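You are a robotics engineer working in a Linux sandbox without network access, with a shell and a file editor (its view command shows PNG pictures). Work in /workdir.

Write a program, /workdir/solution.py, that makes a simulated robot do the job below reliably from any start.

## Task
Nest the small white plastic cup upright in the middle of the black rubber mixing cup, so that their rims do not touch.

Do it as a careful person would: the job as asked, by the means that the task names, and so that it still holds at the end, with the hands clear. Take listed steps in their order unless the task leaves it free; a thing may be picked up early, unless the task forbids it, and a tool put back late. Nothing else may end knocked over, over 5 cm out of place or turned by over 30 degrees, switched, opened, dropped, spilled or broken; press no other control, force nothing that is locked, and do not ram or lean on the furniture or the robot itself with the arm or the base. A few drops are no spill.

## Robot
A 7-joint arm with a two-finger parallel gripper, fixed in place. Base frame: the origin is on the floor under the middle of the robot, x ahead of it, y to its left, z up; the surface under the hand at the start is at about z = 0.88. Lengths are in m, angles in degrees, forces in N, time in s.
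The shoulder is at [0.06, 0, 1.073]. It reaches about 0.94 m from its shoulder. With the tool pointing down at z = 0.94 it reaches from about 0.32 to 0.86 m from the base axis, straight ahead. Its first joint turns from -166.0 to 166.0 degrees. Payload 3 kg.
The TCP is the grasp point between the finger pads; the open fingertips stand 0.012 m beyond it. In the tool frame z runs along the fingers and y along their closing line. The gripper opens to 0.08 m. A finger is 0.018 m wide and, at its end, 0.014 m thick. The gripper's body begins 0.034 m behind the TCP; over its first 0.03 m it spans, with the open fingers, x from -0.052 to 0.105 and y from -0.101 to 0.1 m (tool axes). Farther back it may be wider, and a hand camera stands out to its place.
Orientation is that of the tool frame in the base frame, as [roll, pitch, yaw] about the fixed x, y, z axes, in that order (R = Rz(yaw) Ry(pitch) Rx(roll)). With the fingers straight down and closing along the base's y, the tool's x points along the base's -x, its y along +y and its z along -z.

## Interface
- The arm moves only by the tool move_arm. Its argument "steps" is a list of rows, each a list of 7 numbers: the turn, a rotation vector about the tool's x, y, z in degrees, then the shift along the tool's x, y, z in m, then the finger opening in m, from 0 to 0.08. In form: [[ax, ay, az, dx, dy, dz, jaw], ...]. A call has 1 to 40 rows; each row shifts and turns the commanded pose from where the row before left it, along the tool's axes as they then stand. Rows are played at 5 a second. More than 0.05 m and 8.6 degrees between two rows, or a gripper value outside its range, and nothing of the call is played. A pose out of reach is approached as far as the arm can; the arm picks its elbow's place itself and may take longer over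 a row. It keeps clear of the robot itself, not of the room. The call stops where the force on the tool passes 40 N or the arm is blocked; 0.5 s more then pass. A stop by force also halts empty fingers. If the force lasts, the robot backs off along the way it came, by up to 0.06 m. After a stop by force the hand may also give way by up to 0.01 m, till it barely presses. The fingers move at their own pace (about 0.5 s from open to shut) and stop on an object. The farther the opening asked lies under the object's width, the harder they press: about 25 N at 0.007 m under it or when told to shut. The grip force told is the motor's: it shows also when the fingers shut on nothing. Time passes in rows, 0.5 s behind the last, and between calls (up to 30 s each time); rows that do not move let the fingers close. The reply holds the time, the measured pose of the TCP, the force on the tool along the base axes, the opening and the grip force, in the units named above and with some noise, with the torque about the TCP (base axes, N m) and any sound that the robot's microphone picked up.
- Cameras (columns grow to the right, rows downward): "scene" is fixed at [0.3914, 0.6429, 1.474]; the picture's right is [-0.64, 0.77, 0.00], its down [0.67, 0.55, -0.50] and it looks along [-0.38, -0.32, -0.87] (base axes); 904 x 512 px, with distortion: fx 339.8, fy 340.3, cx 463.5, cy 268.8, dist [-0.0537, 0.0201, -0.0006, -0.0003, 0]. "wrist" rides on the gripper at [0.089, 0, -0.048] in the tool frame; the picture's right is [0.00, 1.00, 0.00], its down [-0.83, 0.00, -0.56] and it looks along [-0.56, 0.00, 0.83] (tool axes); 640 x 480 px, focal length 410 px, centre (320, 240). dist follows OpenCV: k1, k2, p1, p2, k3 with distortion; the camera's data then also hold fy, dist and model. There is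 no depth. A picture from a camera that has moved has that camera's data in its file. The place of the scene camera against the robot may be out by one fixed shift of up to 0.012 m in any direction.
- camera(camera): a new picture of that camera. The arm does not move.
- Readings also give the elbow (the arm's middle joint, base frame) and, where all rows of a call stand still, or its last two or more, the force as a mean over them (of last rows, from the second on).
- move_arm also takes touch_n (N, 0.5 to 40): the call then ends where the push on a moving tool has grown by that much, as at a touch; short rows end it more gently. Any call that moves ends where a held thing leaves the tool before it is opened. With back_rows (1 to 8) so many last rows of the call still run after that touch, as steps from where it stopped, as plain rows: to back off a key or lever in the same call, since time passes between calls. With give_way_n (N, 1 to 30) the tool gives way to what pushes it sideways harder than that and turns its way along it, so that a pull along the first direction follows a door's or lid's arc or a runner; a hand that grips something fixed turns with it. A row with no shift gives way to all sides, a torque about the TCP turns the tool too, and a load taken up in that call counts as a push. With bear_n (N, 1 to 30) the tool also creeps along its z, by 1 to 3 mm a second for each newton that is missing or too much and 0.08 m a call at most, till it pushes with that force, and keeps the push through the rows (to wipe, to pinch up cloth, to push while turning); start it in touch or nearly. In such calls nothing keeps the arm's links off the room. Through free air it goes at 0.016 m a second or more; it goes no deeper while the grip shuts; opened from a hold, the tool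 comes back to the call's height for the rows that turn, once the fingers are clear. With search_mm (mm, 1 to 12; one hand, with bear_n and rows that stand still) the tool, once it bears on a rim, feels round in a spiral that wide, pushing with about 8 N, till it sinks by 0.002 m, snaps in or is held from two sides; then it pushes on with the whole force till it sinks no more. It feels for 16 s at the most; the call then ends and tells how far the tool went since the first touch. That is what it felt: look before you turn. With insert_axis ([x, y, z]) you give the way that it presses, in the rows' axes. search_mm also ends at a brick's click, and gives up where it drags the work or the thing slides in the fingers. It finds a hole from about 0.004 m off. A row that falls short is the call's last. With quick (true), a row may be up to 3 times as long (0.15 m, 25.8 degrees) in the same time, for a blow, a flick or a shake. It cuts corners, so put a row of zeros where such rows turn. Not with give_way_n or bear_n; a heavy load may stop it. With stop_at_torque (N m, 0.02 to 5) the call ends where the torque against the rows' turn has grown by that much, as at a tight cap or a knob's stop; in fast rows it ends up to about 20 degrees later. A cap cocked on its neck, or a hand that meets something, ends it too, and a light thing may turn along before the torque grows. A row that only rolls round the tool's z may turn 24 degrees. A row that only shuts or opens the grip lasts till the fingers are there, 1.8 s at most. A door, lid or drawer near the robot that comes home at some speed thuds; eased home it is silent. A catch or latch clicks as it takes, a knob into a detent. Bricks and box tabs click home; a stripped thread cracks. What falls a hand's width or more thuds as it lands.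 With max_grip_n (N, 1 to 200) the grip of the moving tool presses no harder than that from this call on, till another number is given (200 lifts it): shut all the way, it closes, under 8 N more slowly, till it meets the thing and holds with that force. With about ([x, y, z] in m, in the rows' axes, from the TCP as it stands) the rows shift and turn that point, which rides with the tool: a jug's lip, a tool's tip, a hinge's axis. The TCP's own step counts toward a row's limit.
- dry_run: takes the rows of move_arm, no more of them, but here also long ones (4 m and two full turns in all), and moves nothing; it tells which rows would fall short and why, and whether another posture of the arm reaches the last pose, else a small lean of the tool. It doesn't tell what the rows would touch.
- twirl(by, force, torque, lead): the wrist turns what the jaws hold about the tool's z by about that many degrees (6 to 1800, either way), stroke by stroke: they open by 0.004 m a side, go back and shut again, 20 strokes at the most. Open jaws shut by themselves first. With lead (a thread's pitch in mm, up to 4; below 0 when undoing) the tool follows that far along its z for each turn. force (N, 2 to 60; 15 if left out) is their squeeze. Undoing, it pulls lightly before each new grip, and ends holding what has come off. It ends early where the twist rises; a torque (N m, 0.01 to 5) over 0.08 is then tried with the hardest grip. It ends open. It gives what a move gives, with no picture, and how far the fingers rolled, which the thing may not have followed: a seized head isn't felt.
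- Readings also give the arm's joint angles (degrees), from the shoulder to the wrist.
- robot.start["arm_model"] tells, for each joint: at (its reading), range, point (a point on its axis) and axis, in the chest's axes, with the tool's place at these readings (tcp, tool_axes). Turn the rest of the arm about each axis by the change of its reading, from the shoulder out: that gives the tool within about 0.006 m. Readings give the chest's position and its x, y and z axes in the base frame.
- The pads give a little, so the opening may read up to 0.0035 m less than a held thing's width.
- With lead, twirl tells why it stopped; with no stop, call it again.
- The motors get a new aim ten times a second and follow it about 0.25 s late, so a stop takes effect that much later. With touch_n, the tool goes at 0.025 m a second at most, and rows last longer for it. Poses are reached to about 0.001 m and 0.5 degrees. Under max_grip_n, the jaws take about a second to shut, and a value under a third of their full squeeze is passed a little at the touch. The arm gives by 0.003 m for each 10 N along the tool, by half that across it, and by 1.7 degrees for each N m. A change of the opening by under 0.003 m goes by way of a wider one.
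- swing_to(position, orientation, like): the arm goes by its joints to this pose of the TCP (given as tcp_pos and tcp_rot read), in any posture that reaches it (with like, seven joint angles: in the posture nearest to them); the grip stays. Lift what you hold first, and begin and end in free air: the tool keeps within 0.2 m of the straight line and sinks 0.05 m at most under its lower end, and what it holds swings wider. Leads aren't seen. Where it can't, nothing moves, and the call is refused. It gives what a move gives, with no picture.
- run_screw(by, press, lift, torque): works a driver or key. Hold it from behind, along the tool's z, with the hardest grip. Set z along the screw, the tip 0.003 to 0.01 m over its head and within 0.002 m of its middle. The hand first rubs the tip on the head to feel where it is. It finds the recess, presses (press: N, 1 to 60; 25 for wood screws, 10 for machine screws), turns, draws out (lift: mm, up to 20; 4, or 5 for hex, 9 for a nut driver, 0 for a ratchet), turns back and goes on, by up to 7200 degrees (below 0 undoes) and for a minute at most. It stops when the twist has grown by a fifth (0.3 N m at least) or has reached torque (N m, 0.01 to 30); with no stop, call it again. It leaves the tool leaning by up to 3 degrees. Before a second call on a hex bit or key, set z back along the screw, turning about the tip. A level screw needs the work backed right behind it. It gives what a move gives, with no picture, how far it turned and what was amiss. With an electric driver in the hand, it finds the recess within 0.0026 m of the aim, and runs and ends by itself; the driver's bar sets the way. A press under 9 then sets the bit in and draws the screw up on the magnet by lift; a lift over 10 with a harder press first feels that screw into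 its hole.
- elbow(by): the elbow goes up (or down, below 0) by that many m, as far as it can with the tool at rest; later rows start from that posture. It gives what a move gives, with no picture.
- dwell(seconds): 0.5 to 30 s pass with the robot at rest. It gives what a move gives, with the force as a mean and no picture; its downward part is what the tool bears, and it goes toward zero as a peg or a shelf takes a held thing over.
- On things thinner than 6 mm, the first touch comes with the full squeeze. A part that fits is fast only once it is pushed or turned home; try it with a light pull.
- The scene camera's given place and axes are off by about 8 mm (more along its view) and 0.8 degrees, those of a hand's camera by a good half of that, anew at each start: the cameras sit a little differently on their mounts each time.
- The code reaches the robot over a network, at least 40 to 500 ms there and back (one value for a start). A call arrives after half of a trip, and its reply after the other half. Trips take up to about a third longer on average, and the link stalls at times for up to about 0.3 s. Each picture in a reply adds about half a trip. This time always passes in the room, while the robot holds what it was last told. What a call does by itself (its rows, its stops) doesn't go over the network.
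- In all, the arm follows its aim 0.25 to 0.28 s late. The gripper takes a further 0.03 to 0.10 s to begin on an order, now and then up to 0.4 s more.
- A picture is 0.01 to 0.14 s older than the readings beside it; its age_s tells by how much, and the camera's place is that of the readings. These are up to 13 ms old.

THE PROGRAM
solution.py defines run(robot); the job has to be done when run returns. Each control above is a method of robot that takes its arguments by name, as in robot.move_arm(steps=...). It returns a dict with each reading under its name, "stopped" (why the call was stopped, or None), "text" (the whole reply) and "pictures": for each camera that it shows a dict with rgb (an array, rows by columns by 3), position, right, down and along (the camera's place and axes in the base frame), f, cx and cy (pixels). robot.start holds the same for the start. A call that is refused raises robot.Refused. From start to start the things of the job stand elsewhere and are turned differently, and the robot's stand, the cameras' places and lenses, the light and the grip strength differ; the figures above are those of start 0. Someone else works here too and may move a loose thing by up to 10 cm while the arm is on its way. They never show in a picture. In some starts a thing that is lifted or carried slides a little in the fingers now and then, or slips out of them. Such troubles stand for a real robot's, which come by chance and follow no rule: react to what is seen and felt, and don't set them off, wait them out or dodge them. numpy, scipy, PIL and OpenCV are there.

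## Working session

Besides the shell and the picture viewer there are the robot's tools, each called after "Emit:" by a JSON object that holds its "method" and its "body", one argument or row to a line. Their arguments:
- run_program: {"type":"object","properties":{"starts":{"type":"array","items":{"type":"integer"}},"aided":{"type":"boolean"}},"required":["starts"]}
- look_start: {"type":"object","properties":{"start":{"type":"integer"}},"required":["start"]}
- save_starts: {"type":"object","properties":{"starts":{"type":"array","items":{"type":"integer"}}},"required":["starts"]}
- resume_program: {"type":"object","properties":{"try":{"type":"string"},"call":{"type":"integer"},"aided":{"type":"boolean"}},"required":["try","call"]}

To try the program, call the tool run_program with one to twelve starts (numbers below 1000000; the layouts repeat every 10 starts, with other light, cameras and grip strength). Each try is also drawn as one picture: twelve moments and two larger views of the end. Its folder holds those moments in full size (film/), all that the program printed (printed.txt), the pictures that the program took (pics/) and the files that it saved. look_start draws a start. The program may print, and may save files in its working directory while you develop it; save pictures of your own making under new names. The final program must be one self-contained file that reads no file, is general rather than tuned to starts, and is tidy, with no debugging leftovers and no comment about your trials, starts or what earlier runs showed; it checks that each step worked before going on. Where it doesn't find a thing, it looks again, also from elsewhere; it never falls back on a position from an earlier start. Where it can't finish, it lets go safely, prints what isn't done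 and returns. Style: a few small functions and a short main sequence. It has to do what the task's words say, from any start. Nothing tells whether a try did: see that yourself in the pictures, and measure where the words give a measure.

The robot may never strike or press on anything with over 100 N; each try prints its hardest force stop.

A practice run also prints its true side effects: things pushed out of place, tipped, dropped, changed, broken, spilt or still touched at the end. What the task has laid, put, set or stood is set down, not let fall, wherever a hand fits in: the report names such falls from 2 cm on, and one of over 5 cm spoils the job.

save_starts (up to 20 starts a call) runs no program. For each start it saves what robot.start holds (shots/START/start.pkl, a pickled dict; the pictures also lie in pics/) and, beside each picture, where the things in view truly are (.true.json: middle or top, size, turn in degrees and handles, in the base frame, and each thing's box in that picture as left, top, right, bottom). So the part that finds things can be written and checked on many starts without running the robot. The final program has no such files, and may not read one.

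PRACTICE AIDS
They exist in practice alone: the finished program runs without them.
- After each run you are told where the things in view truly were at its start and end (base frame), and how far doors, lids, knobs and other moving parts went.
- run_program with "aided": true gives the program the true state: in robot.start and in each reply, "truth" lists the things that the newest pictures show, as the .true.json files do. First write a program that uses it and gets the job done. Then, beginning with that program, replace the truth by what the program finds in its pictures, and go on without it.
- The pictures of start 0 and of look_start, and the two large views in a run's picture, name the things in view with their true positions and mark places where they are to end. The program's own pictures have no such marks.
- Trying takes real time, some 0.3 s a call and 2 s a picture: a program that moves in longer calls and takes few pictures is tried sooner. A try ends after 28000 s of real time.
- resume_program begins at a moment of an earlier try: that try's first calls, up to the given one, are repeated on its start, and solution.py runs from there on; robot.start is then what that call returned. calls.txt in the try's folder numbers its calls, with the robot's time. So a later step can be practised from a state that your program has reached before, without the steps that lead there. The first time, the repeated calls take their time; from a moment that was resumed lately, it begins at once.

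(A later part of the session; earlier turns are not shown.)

View /tmp/m0.png

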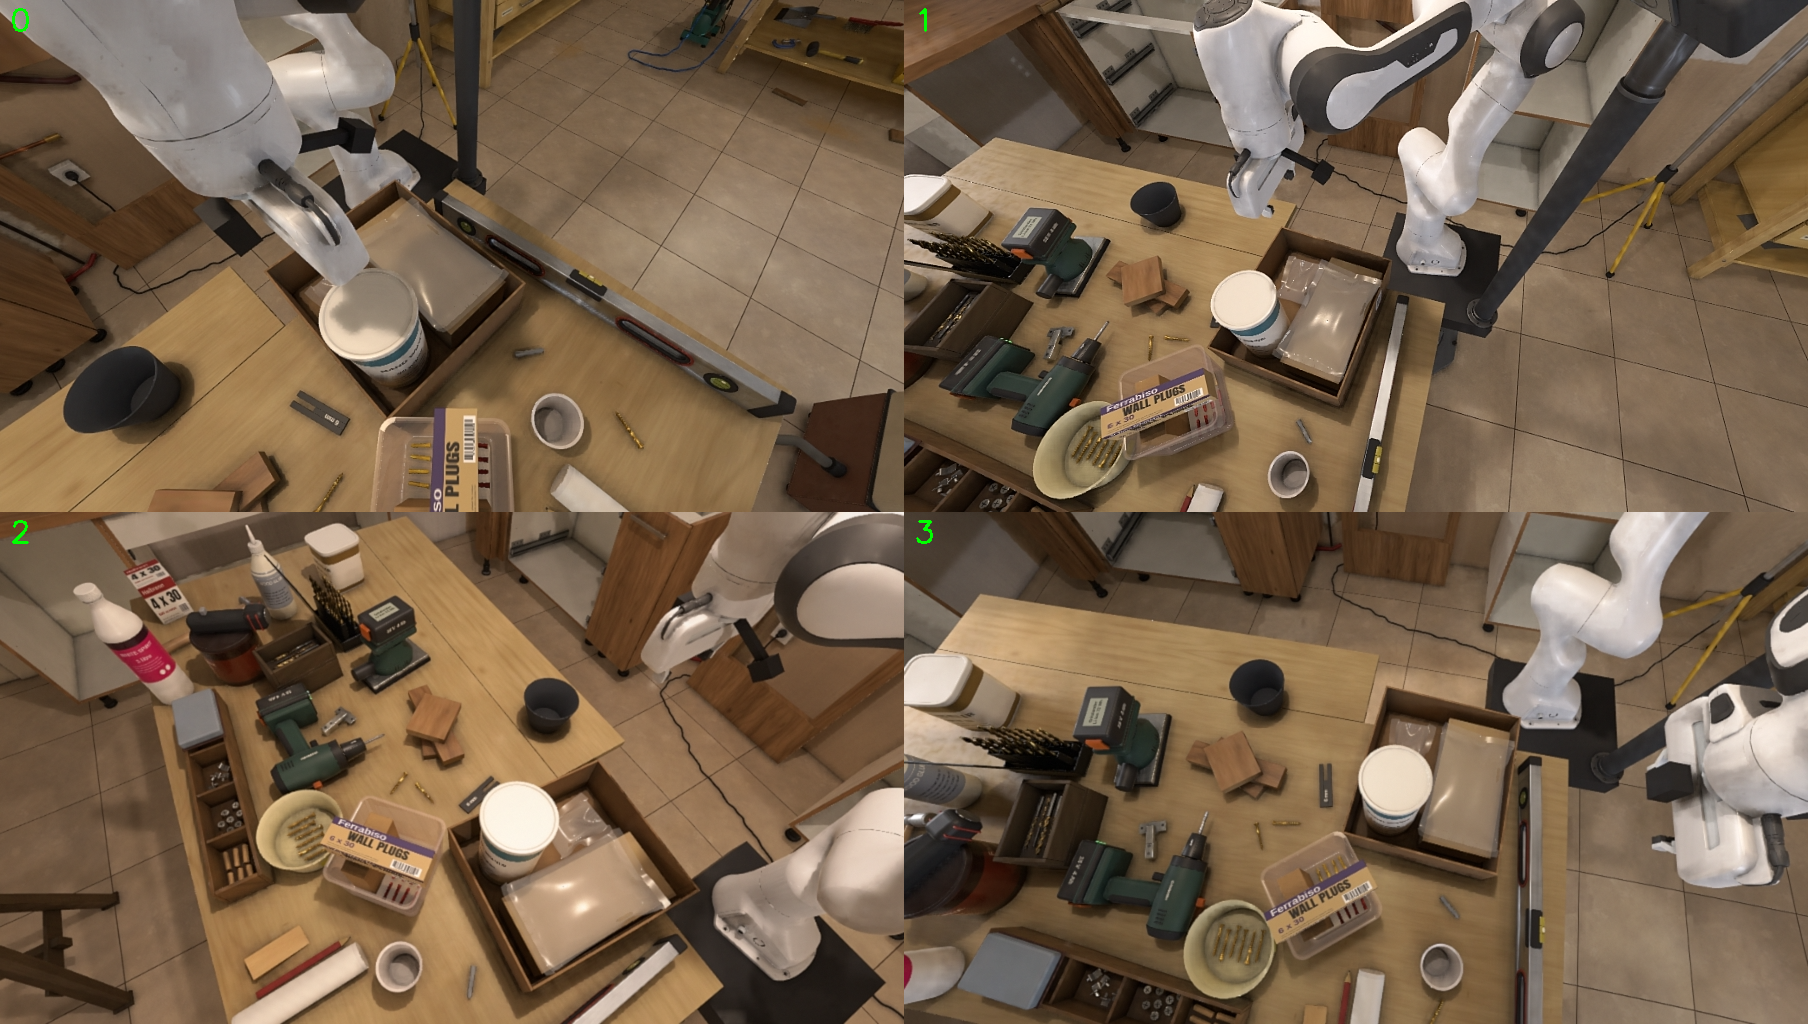

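View /tmp/m1.png

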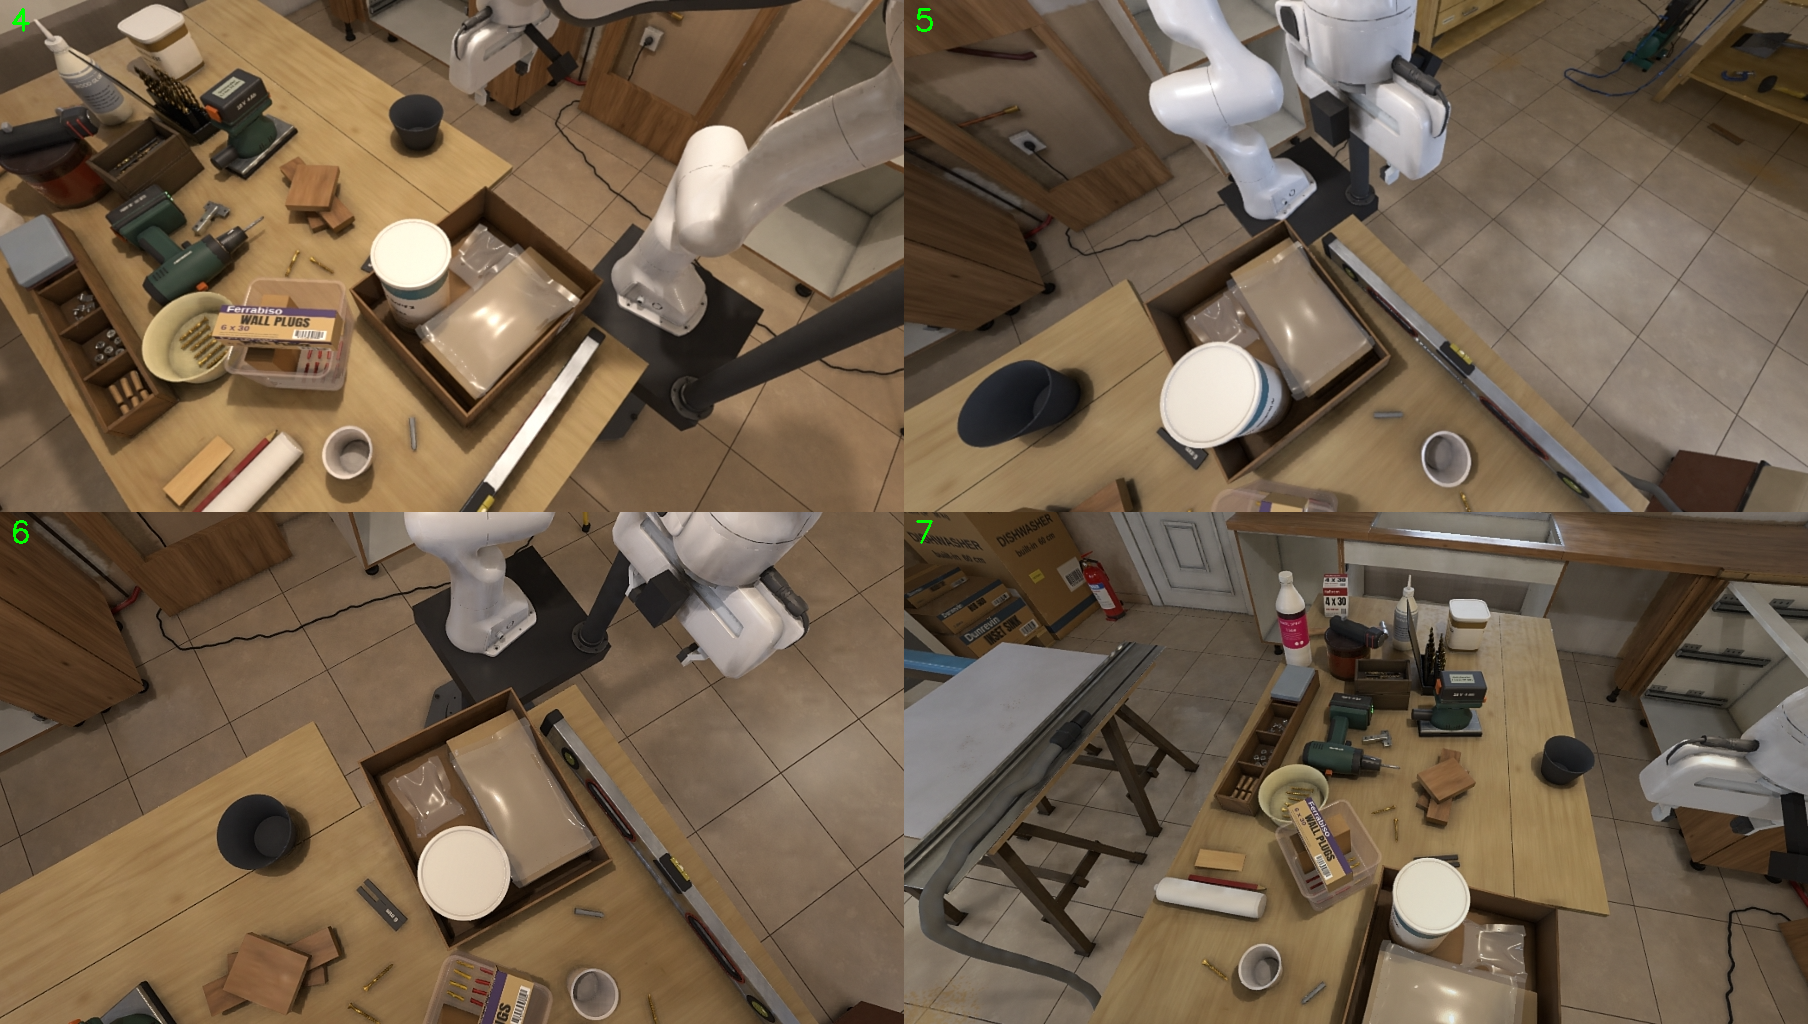

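View /tmp/m2.png

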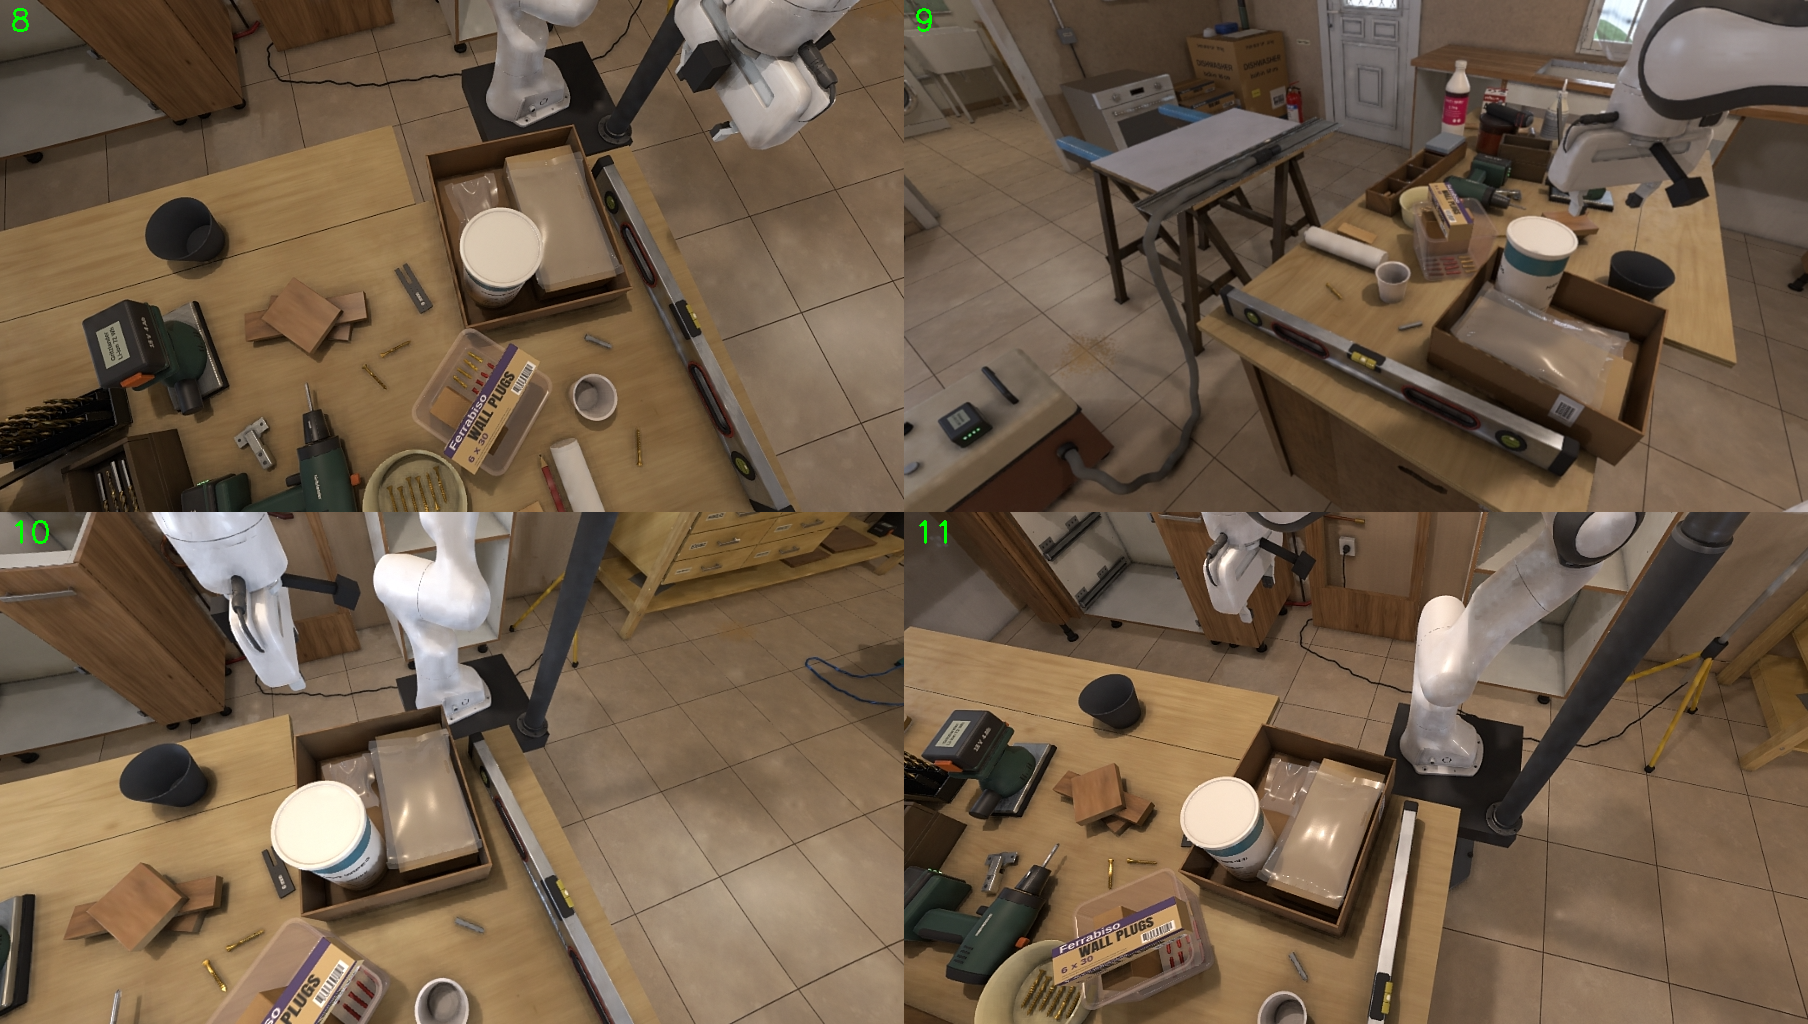

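View /tmp/m3.png

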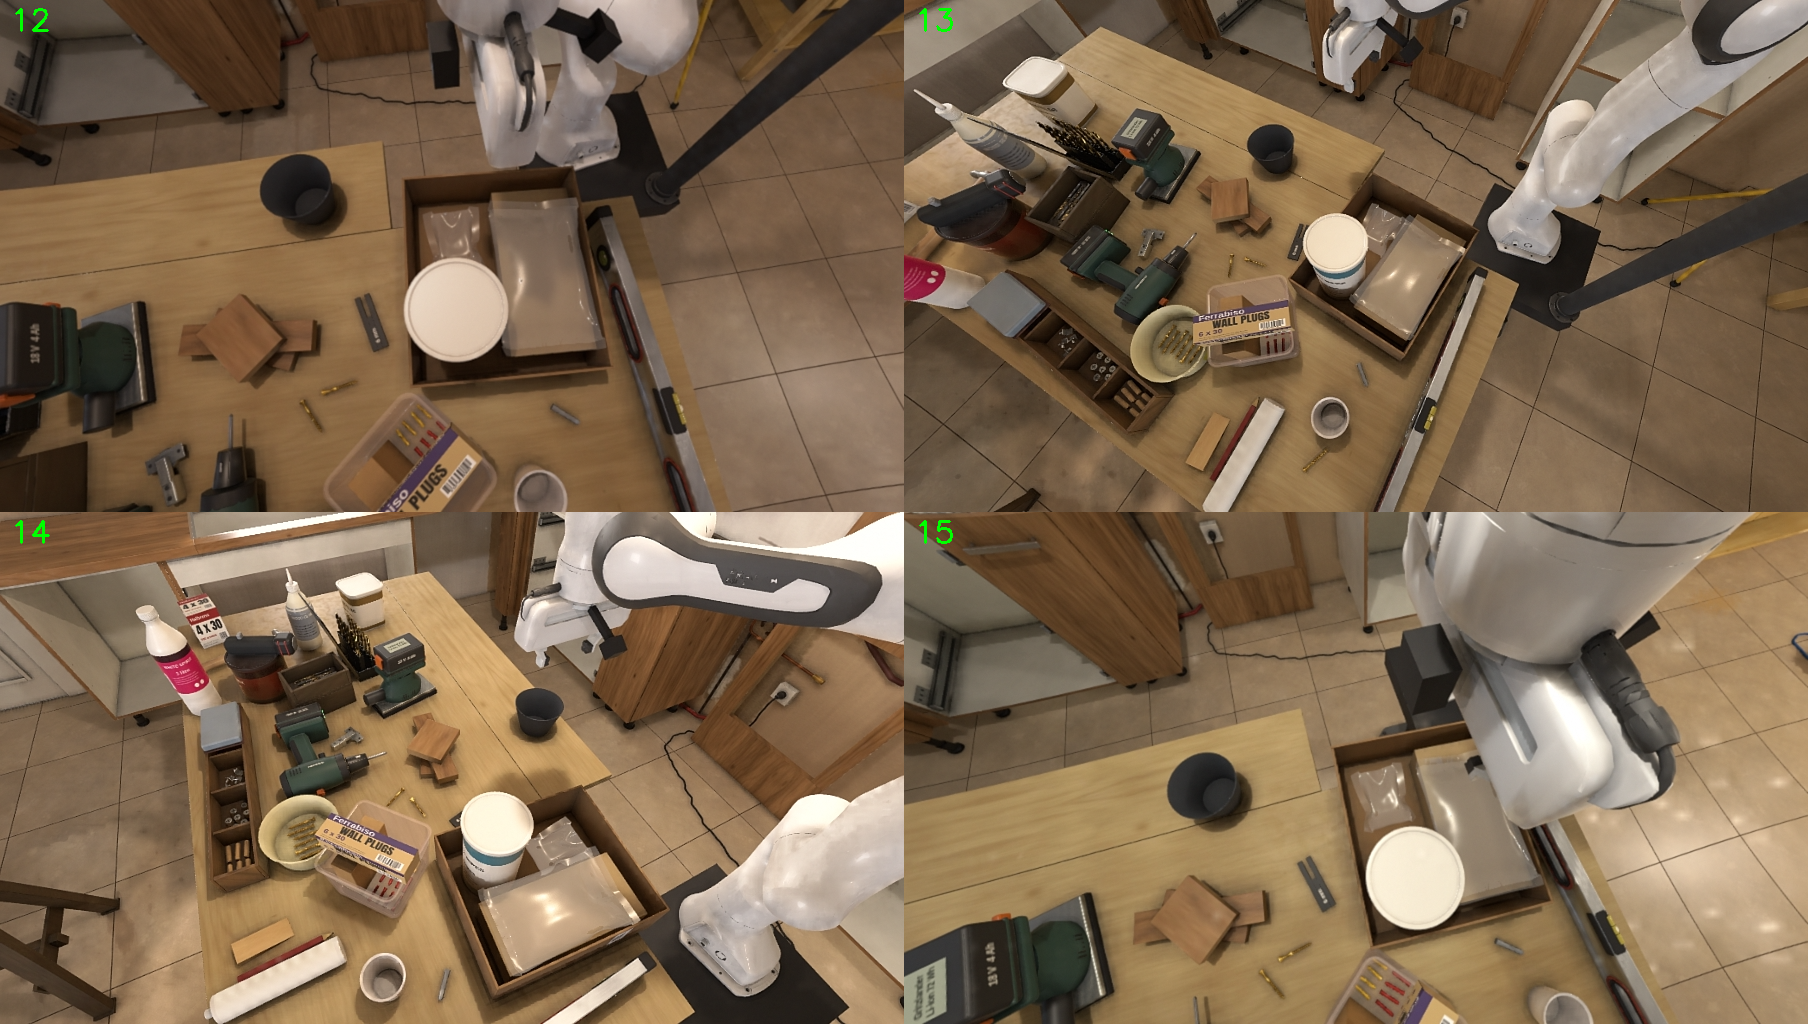

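View /tmp/m4.png

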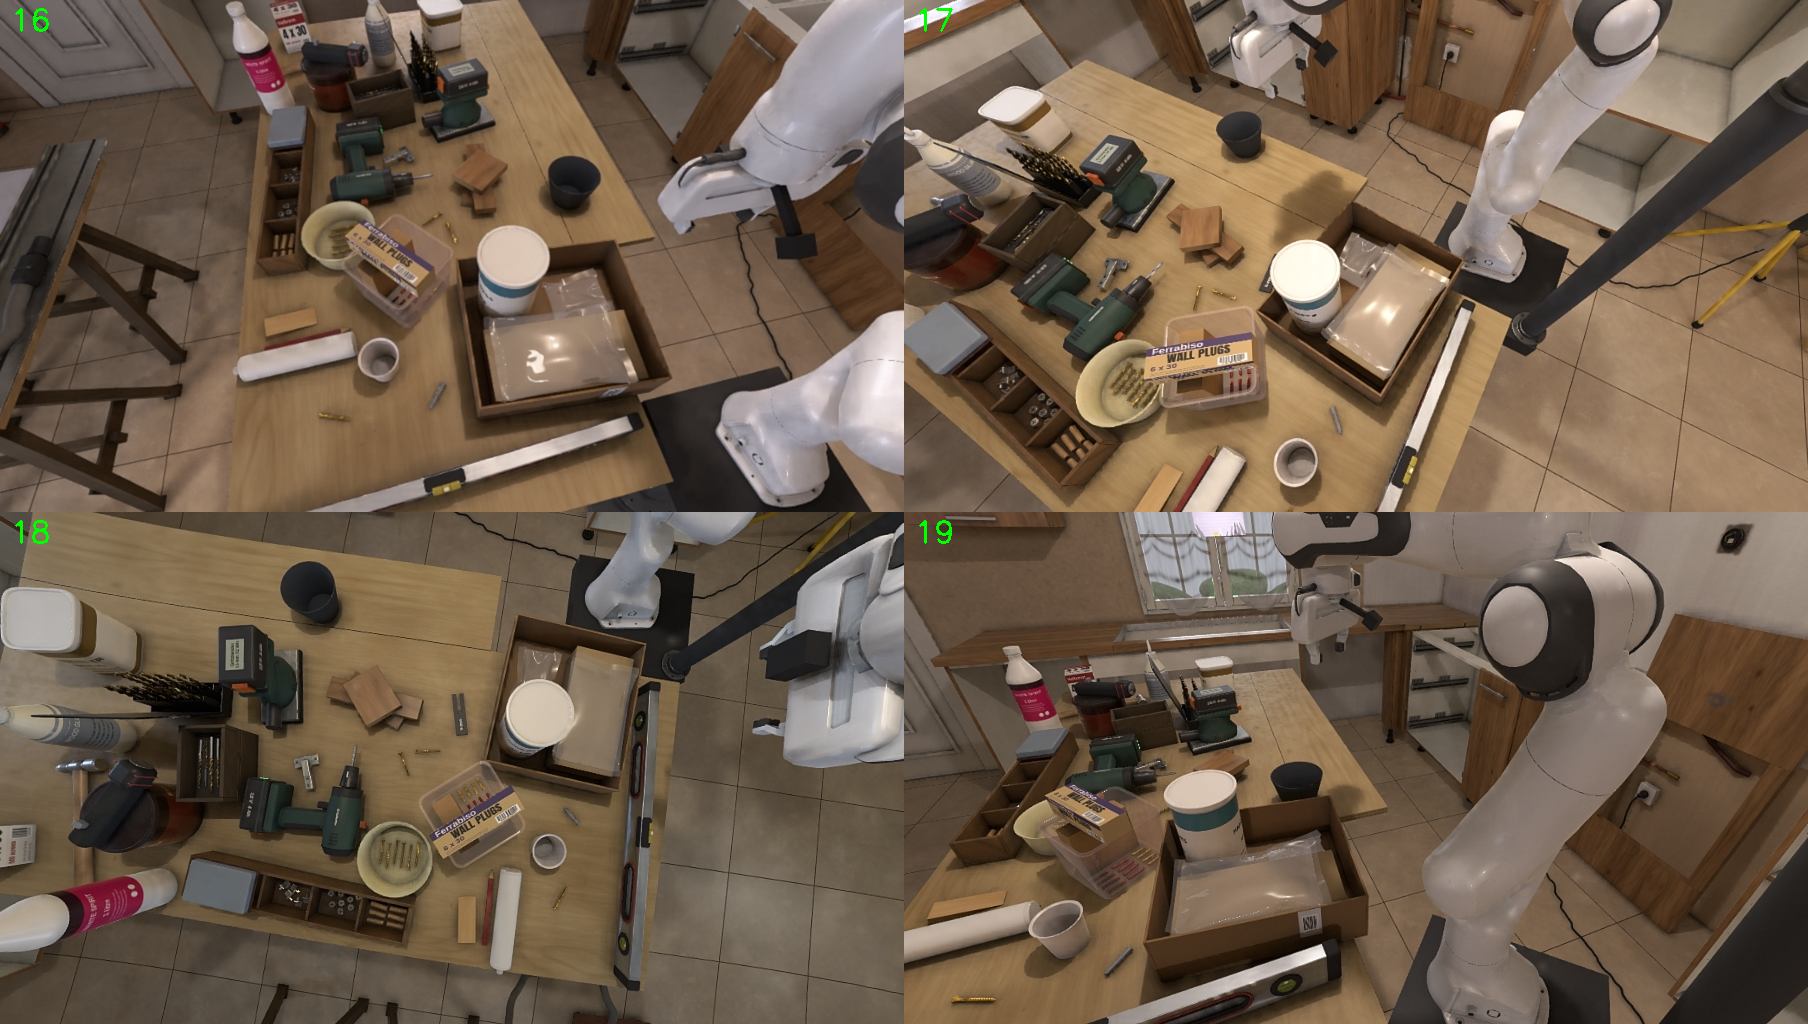

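```bash
cd /workdir; python3 -c "
import json,numpy as np
for s in range(10):
    seen={}
    for k in (s,s+10):
      for c in ('scene','wrist'):
        for t in json.load(open(f'shots/{k}/pics/000_{c}.true.json'))['things']:
            seen[(t['name'],tuple(np.round(t['centre'],2)))]=t
    cup=[t for t in seen.values() if t['name']=='plastic cup'][0]
    blk=[t for t in seen.values() if t['name']=='rubber mixing cup'][0]
    print('==',s,cup['centre'],blk['centre'], 'r', np.hypot(cup['centre'][0]-.06,cup['centre'][1]).round(3),np.hypot(blk['centre'][0]-.06,blk['centre'][1]).round(3))
    for t in seen.values():
        d=np.array(t['centre'][:2])-cup['centre'][:2]; e=np.array(t['centre'][:2])-blk['centre'][:2]
        if 'plug'==t['name'][-4:] or 'cup' in t['name']: continue
        if np.linalg.norm(d)<0.25: print('    W',t['name'],d.round(3),np.linalg.norm(d).round(3),t.get('size'),t.get('yaw'),t.get('foot_top_z'))
        if np.linalg.norm(e)<0.25: print('    B',t['name'],e.round(3),np.linalg.norm(e).round(3),t.get('size'),t.get('yaw'),t.get('foot_top_z'))
"
```

```text
== 0 [0.265, 0.7, 0.914] [0.66, 0.176, 0.92] r 0.729 0.625
    W wall plug box [ 0.155 -0.054] 0.164 [0.175, 0.05, 0.042] -140.0 [1.005, 1.047]
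    W wall plug tub [ 0.165 -0.065] 0.177 [0.155, 0.155, 0.125] -50.0 [0.88, 1.005]
== 1 [0.18, 0.686, 0.914] [0.791, 0.189, 0.92] r 0.696 0.755
    W wall plug box [ 0.24 -0.04] 0.243 [0.175, 0.05, 0.042] -140.0 [1.005, 1.047]
== 2 [0.315, 0.7, 0.914] [0.633, 0.169, 0.92] r 0.745 0.597
    W wall plug box [ 0.155 -0.054] 0.164 [0.175, 0.05, 0.042] -140.0 [1.005, 1.047]
== 3 [0.253, 0.713, 0.914] [0.734, 0.229, 0.92] r 0.739 0.712
    W spirit level [-0.158 -0.093] 0.183 [0.68, 0.028, 0.068] -87.0 [0.88, 0.948]
== 4 [0.233, 0.697, 0.914] [0.664, 0.127, 0.92] r 0.718 0.617
== 5 [0.168, 0.759, 0.914] [0.636, 0.245, 0.92] r 0.767 0.626
    W spirit level [-0.123 -0.089] 0.152 [0.68, 0.028, 0.068] -87.0 [0.88, 0.948]
== 6 [0.315, 0.75, 0.914] [0.65, 0.255, 0.92] r 0.792 0.643
    W spirit level [-0.22 -0.08] 0.234 [0.68, 0.028, 0.068] -87.0 [0.88, 0.948]
== 7 [0.158, 0.704, 0.914] [0.756, 0.113, 0.92] r 0.711 0.705
== 8 [0.201, 0.741, 0.914] [0.82, 0.244, 0.92] r 0.754 0.798
    W spirit level [-0.206 -0.071] 0.218 [0.68, 0.028, 0.068] -87.0 [0.88, 0.948]
== 9 [0.666, 0.308, 0.914] [0.547, -0.206, 0.92] r 0.68 0.529
    B shelf pin bag [-0.11   0.182] 0.213 None None None
    W wall plug box [ 0.088 -0.148] 0.172 [0.175, 0.05, 0.042] 175.0 [1.005, 1.047]
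    B plastic packer [0.089 0.149] 0.174 [0.1, 0.028, 0.006] -120.0 [0.88, 0.886]
    W wall plug tub [ 0.087 -0.163] 0.185 [0.155, 0.155, 0.125] -95.0 [0.88, 1.005]
```

```bash
cd /workdir; cat > solution.py <<'E'
import numpy as np, pickle
from scipy.spatial.transform import Rotation as Rot

def pose(r):
    return np.array(r['tcp_pos']), Rot.from_euler('xyz', r['tcp_rot'], degrees=True)

def down(yaw, tilt=0):
    return Rot.from_euler('xyz', [180, 0, 180 + yaw], degrees=True) * Rot.from_euler('y', tilt, degrees=True)

class Arm:
    def __init__(s, robot):
        s.robot, s.r, s.jaw = robot, robot.start, 0.08
    def go(s, p, R, step=0.04, **kw):
        p0, R0 = pose(s.r)
        rv = (R0.inv() * R).as_rotvec()
        n = int(max(np.ceil(np.linalg.norm(p - p0) / step), np.ceil(np.degrees(np.linalg.norm(rv)) / 8), 1))
        rows = [[*np.degrees(rv / n), *(R0 * Rot.from_rotvec(rv * i / n)).inv().apply((p - p0) / n), s.jaw] for i in range(n)]
        s.r = s.robot.move_arm(steps=[[float(x) for x in r] for r in rows], **kw)
        print('go', np.round(p, 4), s.r['tcp_pos'], s.r['tcp_rot'], s.r['stopped'], s.r['joint angles'], list(s.r.get('pictures', {})), s.r['clock'])

def run(robot):
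    T = {t['name']: t for t in robot.start['truth']} if isinstance(robot.start['truth'], list) else robot.start['truth']
    print(type(robot.start['truth']), list(T))
    a = Arm(robot)
    log = []
    def snap(tag, cam='wrist'):
        r = robot.camera(camera=cam)
        log.append((tag, r, a.r))
    b = np.array(T['rubber mixing cup']['centre']); w = np.array(T['plastic cup']['centre'])
    for name, c, yaws in (('b', b, (0, 60, -60)), ('w', w, (70, 10, 130))):
        a.go(np.array([c[0], c[1], 1.19]), down(yaws[0])); snap(name); snap(name, 'scene')
        for z in (1.10, 1.03, 0.99):
            a.go(np.array([c[0], c[1], z]), down(yaws[0])); snap(name)
        snap(name, 'scene')
        for y in yaws[1:]:
            a.go(np.array([c[0], c[1], 1.09]), pose(a.r)[1])
            a.go(np.array([c[0], c[1], 1.09]), down(y)); snap(name)
        a.go(np.array([c[0], c[1], 1.19]), down(yaws[0]))
    for j in (0.04, 0.0):
        a.jaw = j
        a.r = robot.move_arm(steps=[[0,0,0,0,0,0,j]]); snap('jaw')
    print(a.r['text']); print(log[-1][1]['text'], log[-1][1].keys())
    pickle.dump(log, open('log.pkl', 'wb'))
E
```

```text
(no output)
```

Emit:
{"method": "run_program", "body": {
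  "starts": [0],
  "aided": true
}}

```text
start 0: the program ran to its end; ended at 42 s after 38 calls; force stops 0; side effects: none; picture: runs/002_start0/film.png
truly, at the start (base frame, m): plastic cup middle [0.265, 0.7, 0.914], turned -90.0 degrees; rubber mixing cup middle [0.66, 0.176, 0.92], turned 81.0 degrees; lid middle [0.342, 0.44, 1.08], turned -90.0 degrees; hand wipe tub middle [0.342, 0.44, 0.982], turned -90.0 degrees; cover cap bag middle [0.202, 0.389, 0.974]; fittings carton middle [0.265, 0.37, 0.929], turned -94.0 degrees; shelf pin bag middle [0.325, 0.292, 0.901]; hinge pack middle [0.197, 0.375, 0.921], turned -94.0 degrees; wall plug box middle [0.42, 0.646, 1.026], turned -140.0 degrees; plastic packer middle [0.49, 0.41, 0.883], turned -75.0 degrees; wall plug middle [0.417, 0.568, 0.887], turned 131.0 degrees; wall plug middle [0.429, 0.579, 0.887], turned 124.0 degrees; wall plug tub middle [0.43, 0.635, 0.942], turned -50.0 degrees; wall plug middle [0.444, 0.59, 0.887], turned -50.0 degrees; wall plug middle [0.456, 0.601, 0.887], turned 123.0 degrees; hanger screw middle [0.55, 0.51, 0.884], turned 10.0 degrees
truly, at the end (base frame, m): plastic cup middle [0.265, 0.7, 0.914], turned -90.0 degrees; rubber mixing cup middle [0.66, 0.176, 0.92], turned 81.0 degrees; wall plug box middle [0.42, 0.646, 1.026], turned -140.0 degrees; lid middle [0.342, 0.44, 1.08], turned -90.0 degrees; wall plug tub middle [0.43, 0.635, 0.942], turned -50.0 degrees; wall plug refill middle [0.459, 0.659, 0.936], turned -50.0 degrees; wall plug middle [0.361, 0.632, 0.887], turned 125.0 degrees; wall plug middle [0.19, 0.61, 0.885], turned -40.0 degrees; wall plug middle [0.376, 0.644, 0.887], turned 125.0 degrees; wall plug middle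 [0.388, 0.655, 0.887], turned -50.0 degrees; hanger screw middle [0.19, 0.8, 0.884], turned 70.0 degrees; sealant cartridge middle [0.315, 0.866, 0.903], turned 2.0 degrees; wall plug middle [0.401, 0.667, 0.887], turned 128.0 degrees; wall plug middle [0.415, 0.621, 0.887], turned -47.0 degrees; hand wipe tub middle [0.342, 0.44, 0.982], turned -90.0 degrees; wall plug middle [0.427, 0.634, 0.887], turned -54.0 degrees
truly, parts that move: sander switch slides from 0 (shut) to 14 (open) mm: 0 at the start, 0 to 0 on the way, 0 at the end
0.176 1.03 ] [0.6616, 0.1757, 1.0302] [180.0, 0.0, 180.0] None [33.4, 16.3, -18.8, 104.0, 6.0, 60.6, 12.4] [] 5.5
go [0.66  0.176 0.99 ] [0.6597, 0.1762, 0.9907] [180.0, 0.0, 180.0] None [33.0, 18.5, -18.1, 107.0, 6.9, 55.5, 11.9] [] 6.7
go [0.66  0.176 1.09 ] [0.6588, 0.1761, 1.0909] [180.0, 0.1, 180.0] None [32.9, 13.0, -18.1, 99.4, 4.3, 68.2, 13.6] [] 8.3
go [0.66  0.176 1.09 ] [0.6601, 0.1762, 1.0883] [-180.0, -0.1, -119.9] None [27.1, 13.1, -11.8, 99.1, 2.8, 68.2, -45.5] [] 10.6
go [0.66  0.176 1.09 ] [0.66, 0.176, 1.09] [-180.0, -0.1, -120.2] None [27.1, 13.0, -11.9, 99.0, 2.8, 68.4, -45.3] [] 11.6
go [0.66  0.176 1.09 ] [0.6601, 0.1766, 1.09] [-179.9, -0.3, 119.8] None [37.8, 14.0, -23.8, 98.7, 6.3, 68.8, 72.5] [] 15.2
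go [0.66  0.176 1.19 ] [0.6595, 0.1749, 1.1903] [-180.0, 0.3, -179.7] None [32.2, 12.0, -18.1, 86.1, 3.7, 82.1, 13.7] [] 17.7
go [0.265 0.7   1.19 ] [0.2654, 0.7007, 1.1886] [179.9, -0.1, -110.2] None [71.8, 50.7, 6.9, 23.1, -5.4, 106.3, 4.8] [] 22.5
go [0.265 0.7   1.1  ] [0.2661, 0.6991, 1.102] [-180.0, -0.1, -110.0] None [68.3, 35.4, 8.2, 63.2, -4.8, 81.9, 5.7] [] 24.4
go [0.265 0.7   1.03 ] [0.2648, 0.7002, 1.0295] [-179.9, -0.1, -109.9] None [67.8, 36.1, 8.4, 72.7, -5.3, 71.6, 6.2] [] 25.6
go [0.265 0.7   0.99 ] [0.2647, 0.7003, 0.9898] [179.9, 0.1, -109.9] None [67.5, 37.4, 8.5, 76.5, -5.5, 66.4, 6.4] [] 27.5
go [0.265 0.7   1.09 ] [0.2652, 0.7003, 1.0903] [179.9, 0.1, -109.9] None [67.5, 35.2, 9.3, 65.3, -5.3, 79.7, 6.0] [] 29.2
go [0.265 0.7   1.09 ] [0.265, 0.7009, 1.0895] [179.8, 0.1, -169.9] None [72.9, 35.0, 1.3, 65.5, -0.8, 79.3, 63.9] [] 32.2
go [0.265 0.7   1.09 ] [0.2655, 0.7001, 1.0895] [179.8, 0.2, -169.9] None [72.8, 34.8, 1.3, 65.7, -0.8, 79.2, 63.9] [] 33.2
go [0.265 0.7   1.09 ] [0.2651, 0.7003, 1.0898] [179.9, -0.1, -50.0] None [62.5, 36.3, 17.4, 64.7, -10.4, 80.6, -51.6] [] 36.9
go [0.265 0.7   1.19 ] [0.2655, 0.6995, 1.1909] [179.9, -0.2, -110.3] None [70.8, 47.9, 8.7, 28.2, -6.5, 104.4, 5.4] [] 39.5
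clock: 41.8
tcp_pos: [0.2655, 0.6994, 1.1906]
tcp_rot: [179.9, -0.2, -110.3]
ft_force: [-0.9, 0.8, -0.1]
mean force: [-0.3, 0.18, 0.29]
ft_torque: [-0.04, 0.01, 0.01]
gripper_width: 0.0003
grip_force: 19.8
joint angles: [70.8, 47.9, 8.8, 28.2, -6.5, 104.4, 5.4]
elbow: [0.1437, 0.2756, 1.226]
joints allow a turn about the tool's z of: [110.0, -220.0]
chest position: [0.0, -0.0, 1.0731]
chest axes: [[1.0, 0.0, 0.0], [0.0, 1.0, 0.0], [0.0, 0.0, 1.0]]
taken dict_keys(['stopped', 'text', 'taken', 'truth', 'pictures'])
```

View /workdir/runs/002_start0/film.png

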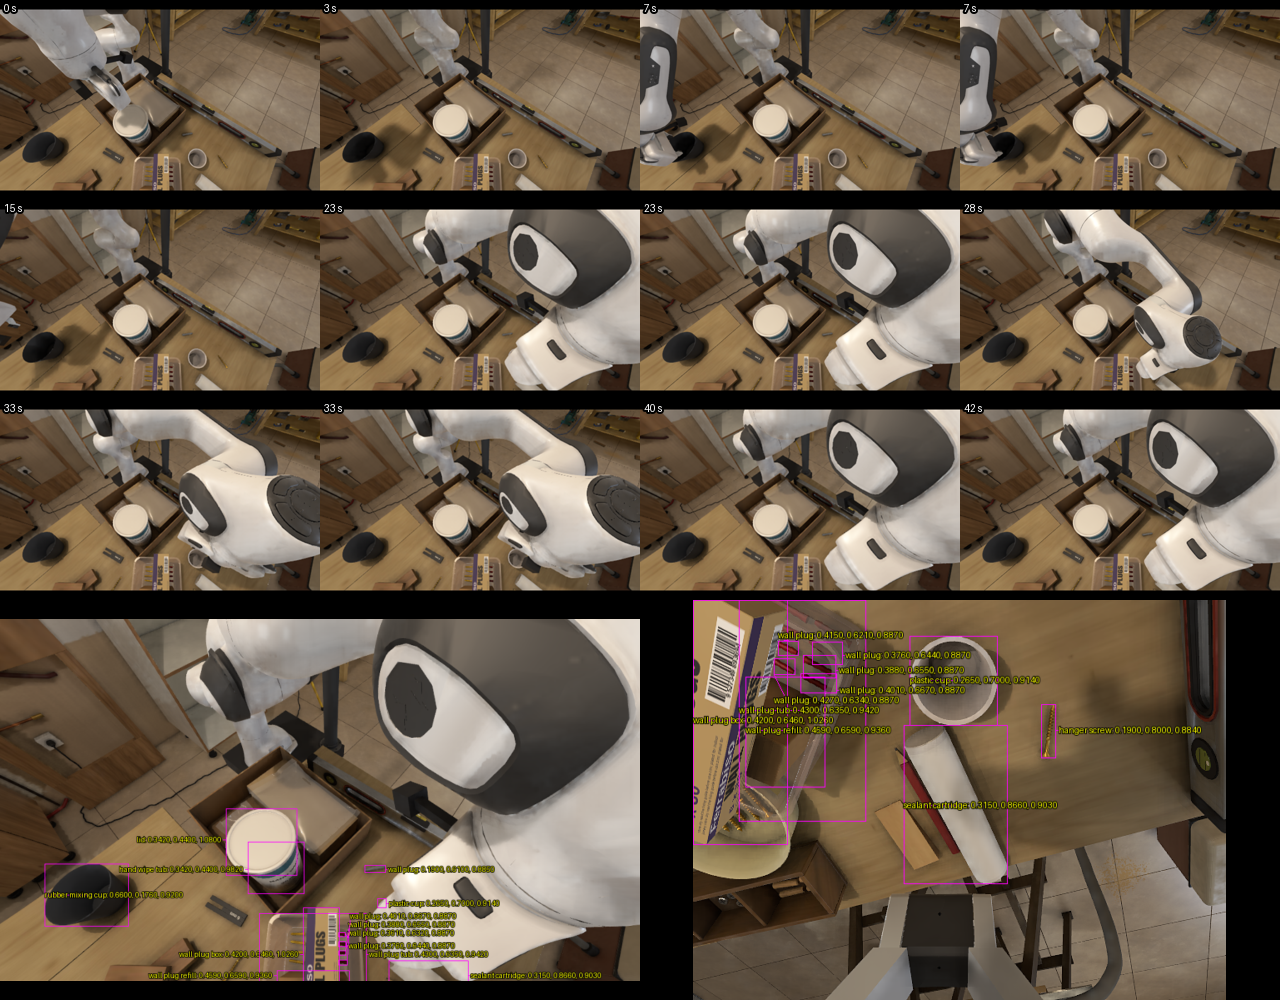

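```bash
cd /workdir; ls runs/002_start0 runs/002_start0/pics; head -8 runs/002_start0/printed.txt; head -20 runs/002_start0/calls.txt; python3 -c "
import pickle,numpy as np,cv2
L=pickle.load(open('runs/002_start0/log.pkl','rb'))
ims=[r['pictures']['wrist']['rgb'][:,:,::-1] for t,r,_ in L if 'wrist' in r['pictures']]
print(len(ims))
cv2.imwrite('/tmp/a.png',np.vstack([np.hstack(ims[0:3]),np.hstack(ims[3:6])]))
cv2.imwrite('/tmp/b.png',np.vstack([np.hstack(ims[6:9]),np.hstack(ims[9:12]),np.hstack(ims[11:14])]))
for t,r,m in L:
    for c,p in r['pictures'].items(): print(t,c,p['position'],p['along'],p['age_s'],m['tcp_pos'])
"
```

```text
runs/002_start0:
calls.txt
film
film.png
log.pkl
pics
printed.txt
solution.py

runs/002_start0/pics:
000_scene.json
000_scene.png
000_wrist.json
000_wrist.png
002_wrist.json
002_wrist.png
003_scene.json
003_scene.png
005_wrist.json
005_wrist.png
007_wrist.json
007_wrist.png
009_wrist.json
009_wrist.png
010_scene.json
010_scene.png
013_wrist.json
013_wrist.png
017_wrist.json
017_wrist.png
021_wrist.json
021_wrist.png
022_scene.json
022_scene.png
024_wrist.json
024_wrist.png
026_wrist.json
026_wrist.png
028_wrist.json
028_wrist.png
029_scene.json
029_scene.png
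032_wrist.json
032_wrist.png
036_wrist.json
036_wrist.png
040_wrist.json
040_wrist.png
042_wrist.json
042_wrist.png
<class 'list'> ['plastic cup', 'rubber mixing cup', 'lid', 'hand wipe tub', 'cover cap bag', 'fittings carton', 'shelf pin bag', 'hinge pack', 'wall plug box', 'plastic packer', 'wall plug', 'wall plug tub', 'hanger screw']
go [0.66  0.176 1.19 ] [0.6604, 0.1751, 1.1898] [179.9, -0.1, -179.9] None [31.2, 12.5, -17.2, 85.5, 3.8, 82.7, 13.8] [] 2.6
go [0.66  0.176 1.1  ] [0.6593, 0.1763, 1.1002] [180.0, 0.0, 180.0] None [31.1, 12.8, -16.3, 98.1, 3.8, 69.6, 13.9] [] 4.2
go [0.66  0.176 1.03 ] [0.6616, 0.1757, 1.0302] [180.0, 0.0, 180.0] None [33.4, 16.3, -18.8, 104.0, 6.0, 60.6, 12.4] [] 5.5
go [0.66  0.176 0.99 ] [0.6597, 0.1762, 0.9907] [180.0, 0.0, 180.0] None [33.0, 18.5, -18.1, 107.0, 6.9, 55.5, 11.9] [] 6.7
go [0.66  0.176 1.09 ] [0.6588, 0.1761, 1.0909] [180.0, 0.1, 180.0] None [32.9, 13.0, -18.1, 99.4, 4.3, 68.2, 13.6] [] 8.3
go [0.66  0.176 1.09 ] [0.6601, 0.1762, 1.0883] [-180.0, -0.1, -119.9] None [27.1, 13.1, -11.8, 99.1, 2.8, 68.2, -45.5] [] 10.6
go [0.66  0.176 1.09 ] [0.66, 0.176, 1.09] [-180.0, -0.1, -120.2] None [27.1, 13.0, -11.9, 99.0, 2.8, 68.4, -45.3] [] 11.6
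1 2.6 s move_arm
2 2.7 s camera
3 2.9 s camera
4 4.2 s move_arm
5 4.4 s camera
6 5.5 s move_arm
7 5.6 s camera
8 6.7 s move_arm
9 6.8 s camera
10 7.0 s camera
11 8.3 s move_arm
12 10.6 s move_arm
13 10.7 s camera
14 11.6 s move_arm
15 15.2 s move_arm
16 15.4 s camera
17 17.7 s move_arm
18 22.5 s move_arm
19 22.6 s camera
20 22.8 s camera
14
b wrist [0.5714 0.1759 1.2371] [ 5.599e-01  2.000e-04 -8.285e-01] 0.051 [0.6604, 0.1751, 1.1898]
b scene [0.3914 0.6429 1.474 ] [-0.3826 -0.3175 -0.8676] 0.1 [0.6604, 0.1751, 1.1898]
b wrist [0.5706 0.1777 1.148 ] [ 5.613e-01 -1.000e-04 -8.276e-01] 0.032 [0.6593, 0.1763, 1.1002]
b wrist [0.5717 0.1771 1.0778] [ 5.608e-01 -4.000e-04 -8.279e-01] 0.028 [0.6616, 0.1757, 1.0302]
b wrist [0.5706 0.1775 1.0382] [ 5.612e-01 -2.000e-04 -8.277e-01] 0.023 [0.6597, 0.1762, 0.9907]
b scene [0.3914 0.6429 1.474 ] [-0.3826 -0.3175 -0.8676] 0.12 [0.6597, 0.1762, 0.9907]
b wrist [0.6158 0.1    1.1367] [ 0.2799  0.4857 -0.8281] 0.022 [0.6601, 0.1762, 1.0883]
b wrist [0.6161 0.2548 1.1384] [ 0.2752 -0.4847 -0.8303] 0.021 [0.6601, 0.1766, 1.09]
w wrist [0.2349 0.6181 1.2361] [ 0.1906  0.5261 -0.8288] 0.043 [0.2654, 0.7007, 1.1886]
w scene [0.3914 0.6429 1.474 ] [-0.3826 -0.3175 -0.8676] 0.083 [0.2654, 0.7007, 1.1886]
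w wrist [0.2359 0.6166 1.1494] [ 0.1901  0.5265 -0.8286] 0.038 [0.2661, 0.6991, 1.102]
w wrist [0.2346 0.6176 1.0765] [ 0.1908  0.5265 -0.8285] 0.02 [0.2648, 0.7002, 1.0295]
w wrist [0.2347 0.6175 1.0372] [ 0.1893  0.5305 -0.8263] 0.041 [0.2647, 0.7003, 0.9898]
w scene [0.3914 0.6429 1.474 ] [-0.3826 -0.3175 -0.8676] 0.081 [0.2647, 0.7003, 0.9898]
w wrist [0.1772 0.6862 1.1369] [ 0.5542  0.102  -0.8262] 0.053 [0.265, 0.7009, 1.0895]
w wrist [0.3228 0.6331 1.1376] [-0.3615  0.4292 -0.8278] 0.028 [0.2651, 0.7003, 1.0898]
jaw wrist [0.2347 0.617  1.2385] [ 0.1911  0.5245 -0.8297] 0.028 [0.2655, 0.6994, 1.1906]
jaw wrist [0.2346 0.617  1.2385] [ 0.191   0.5246 -0.8297] 0.023 [0.2655, 0.6994, 1.1906]
```

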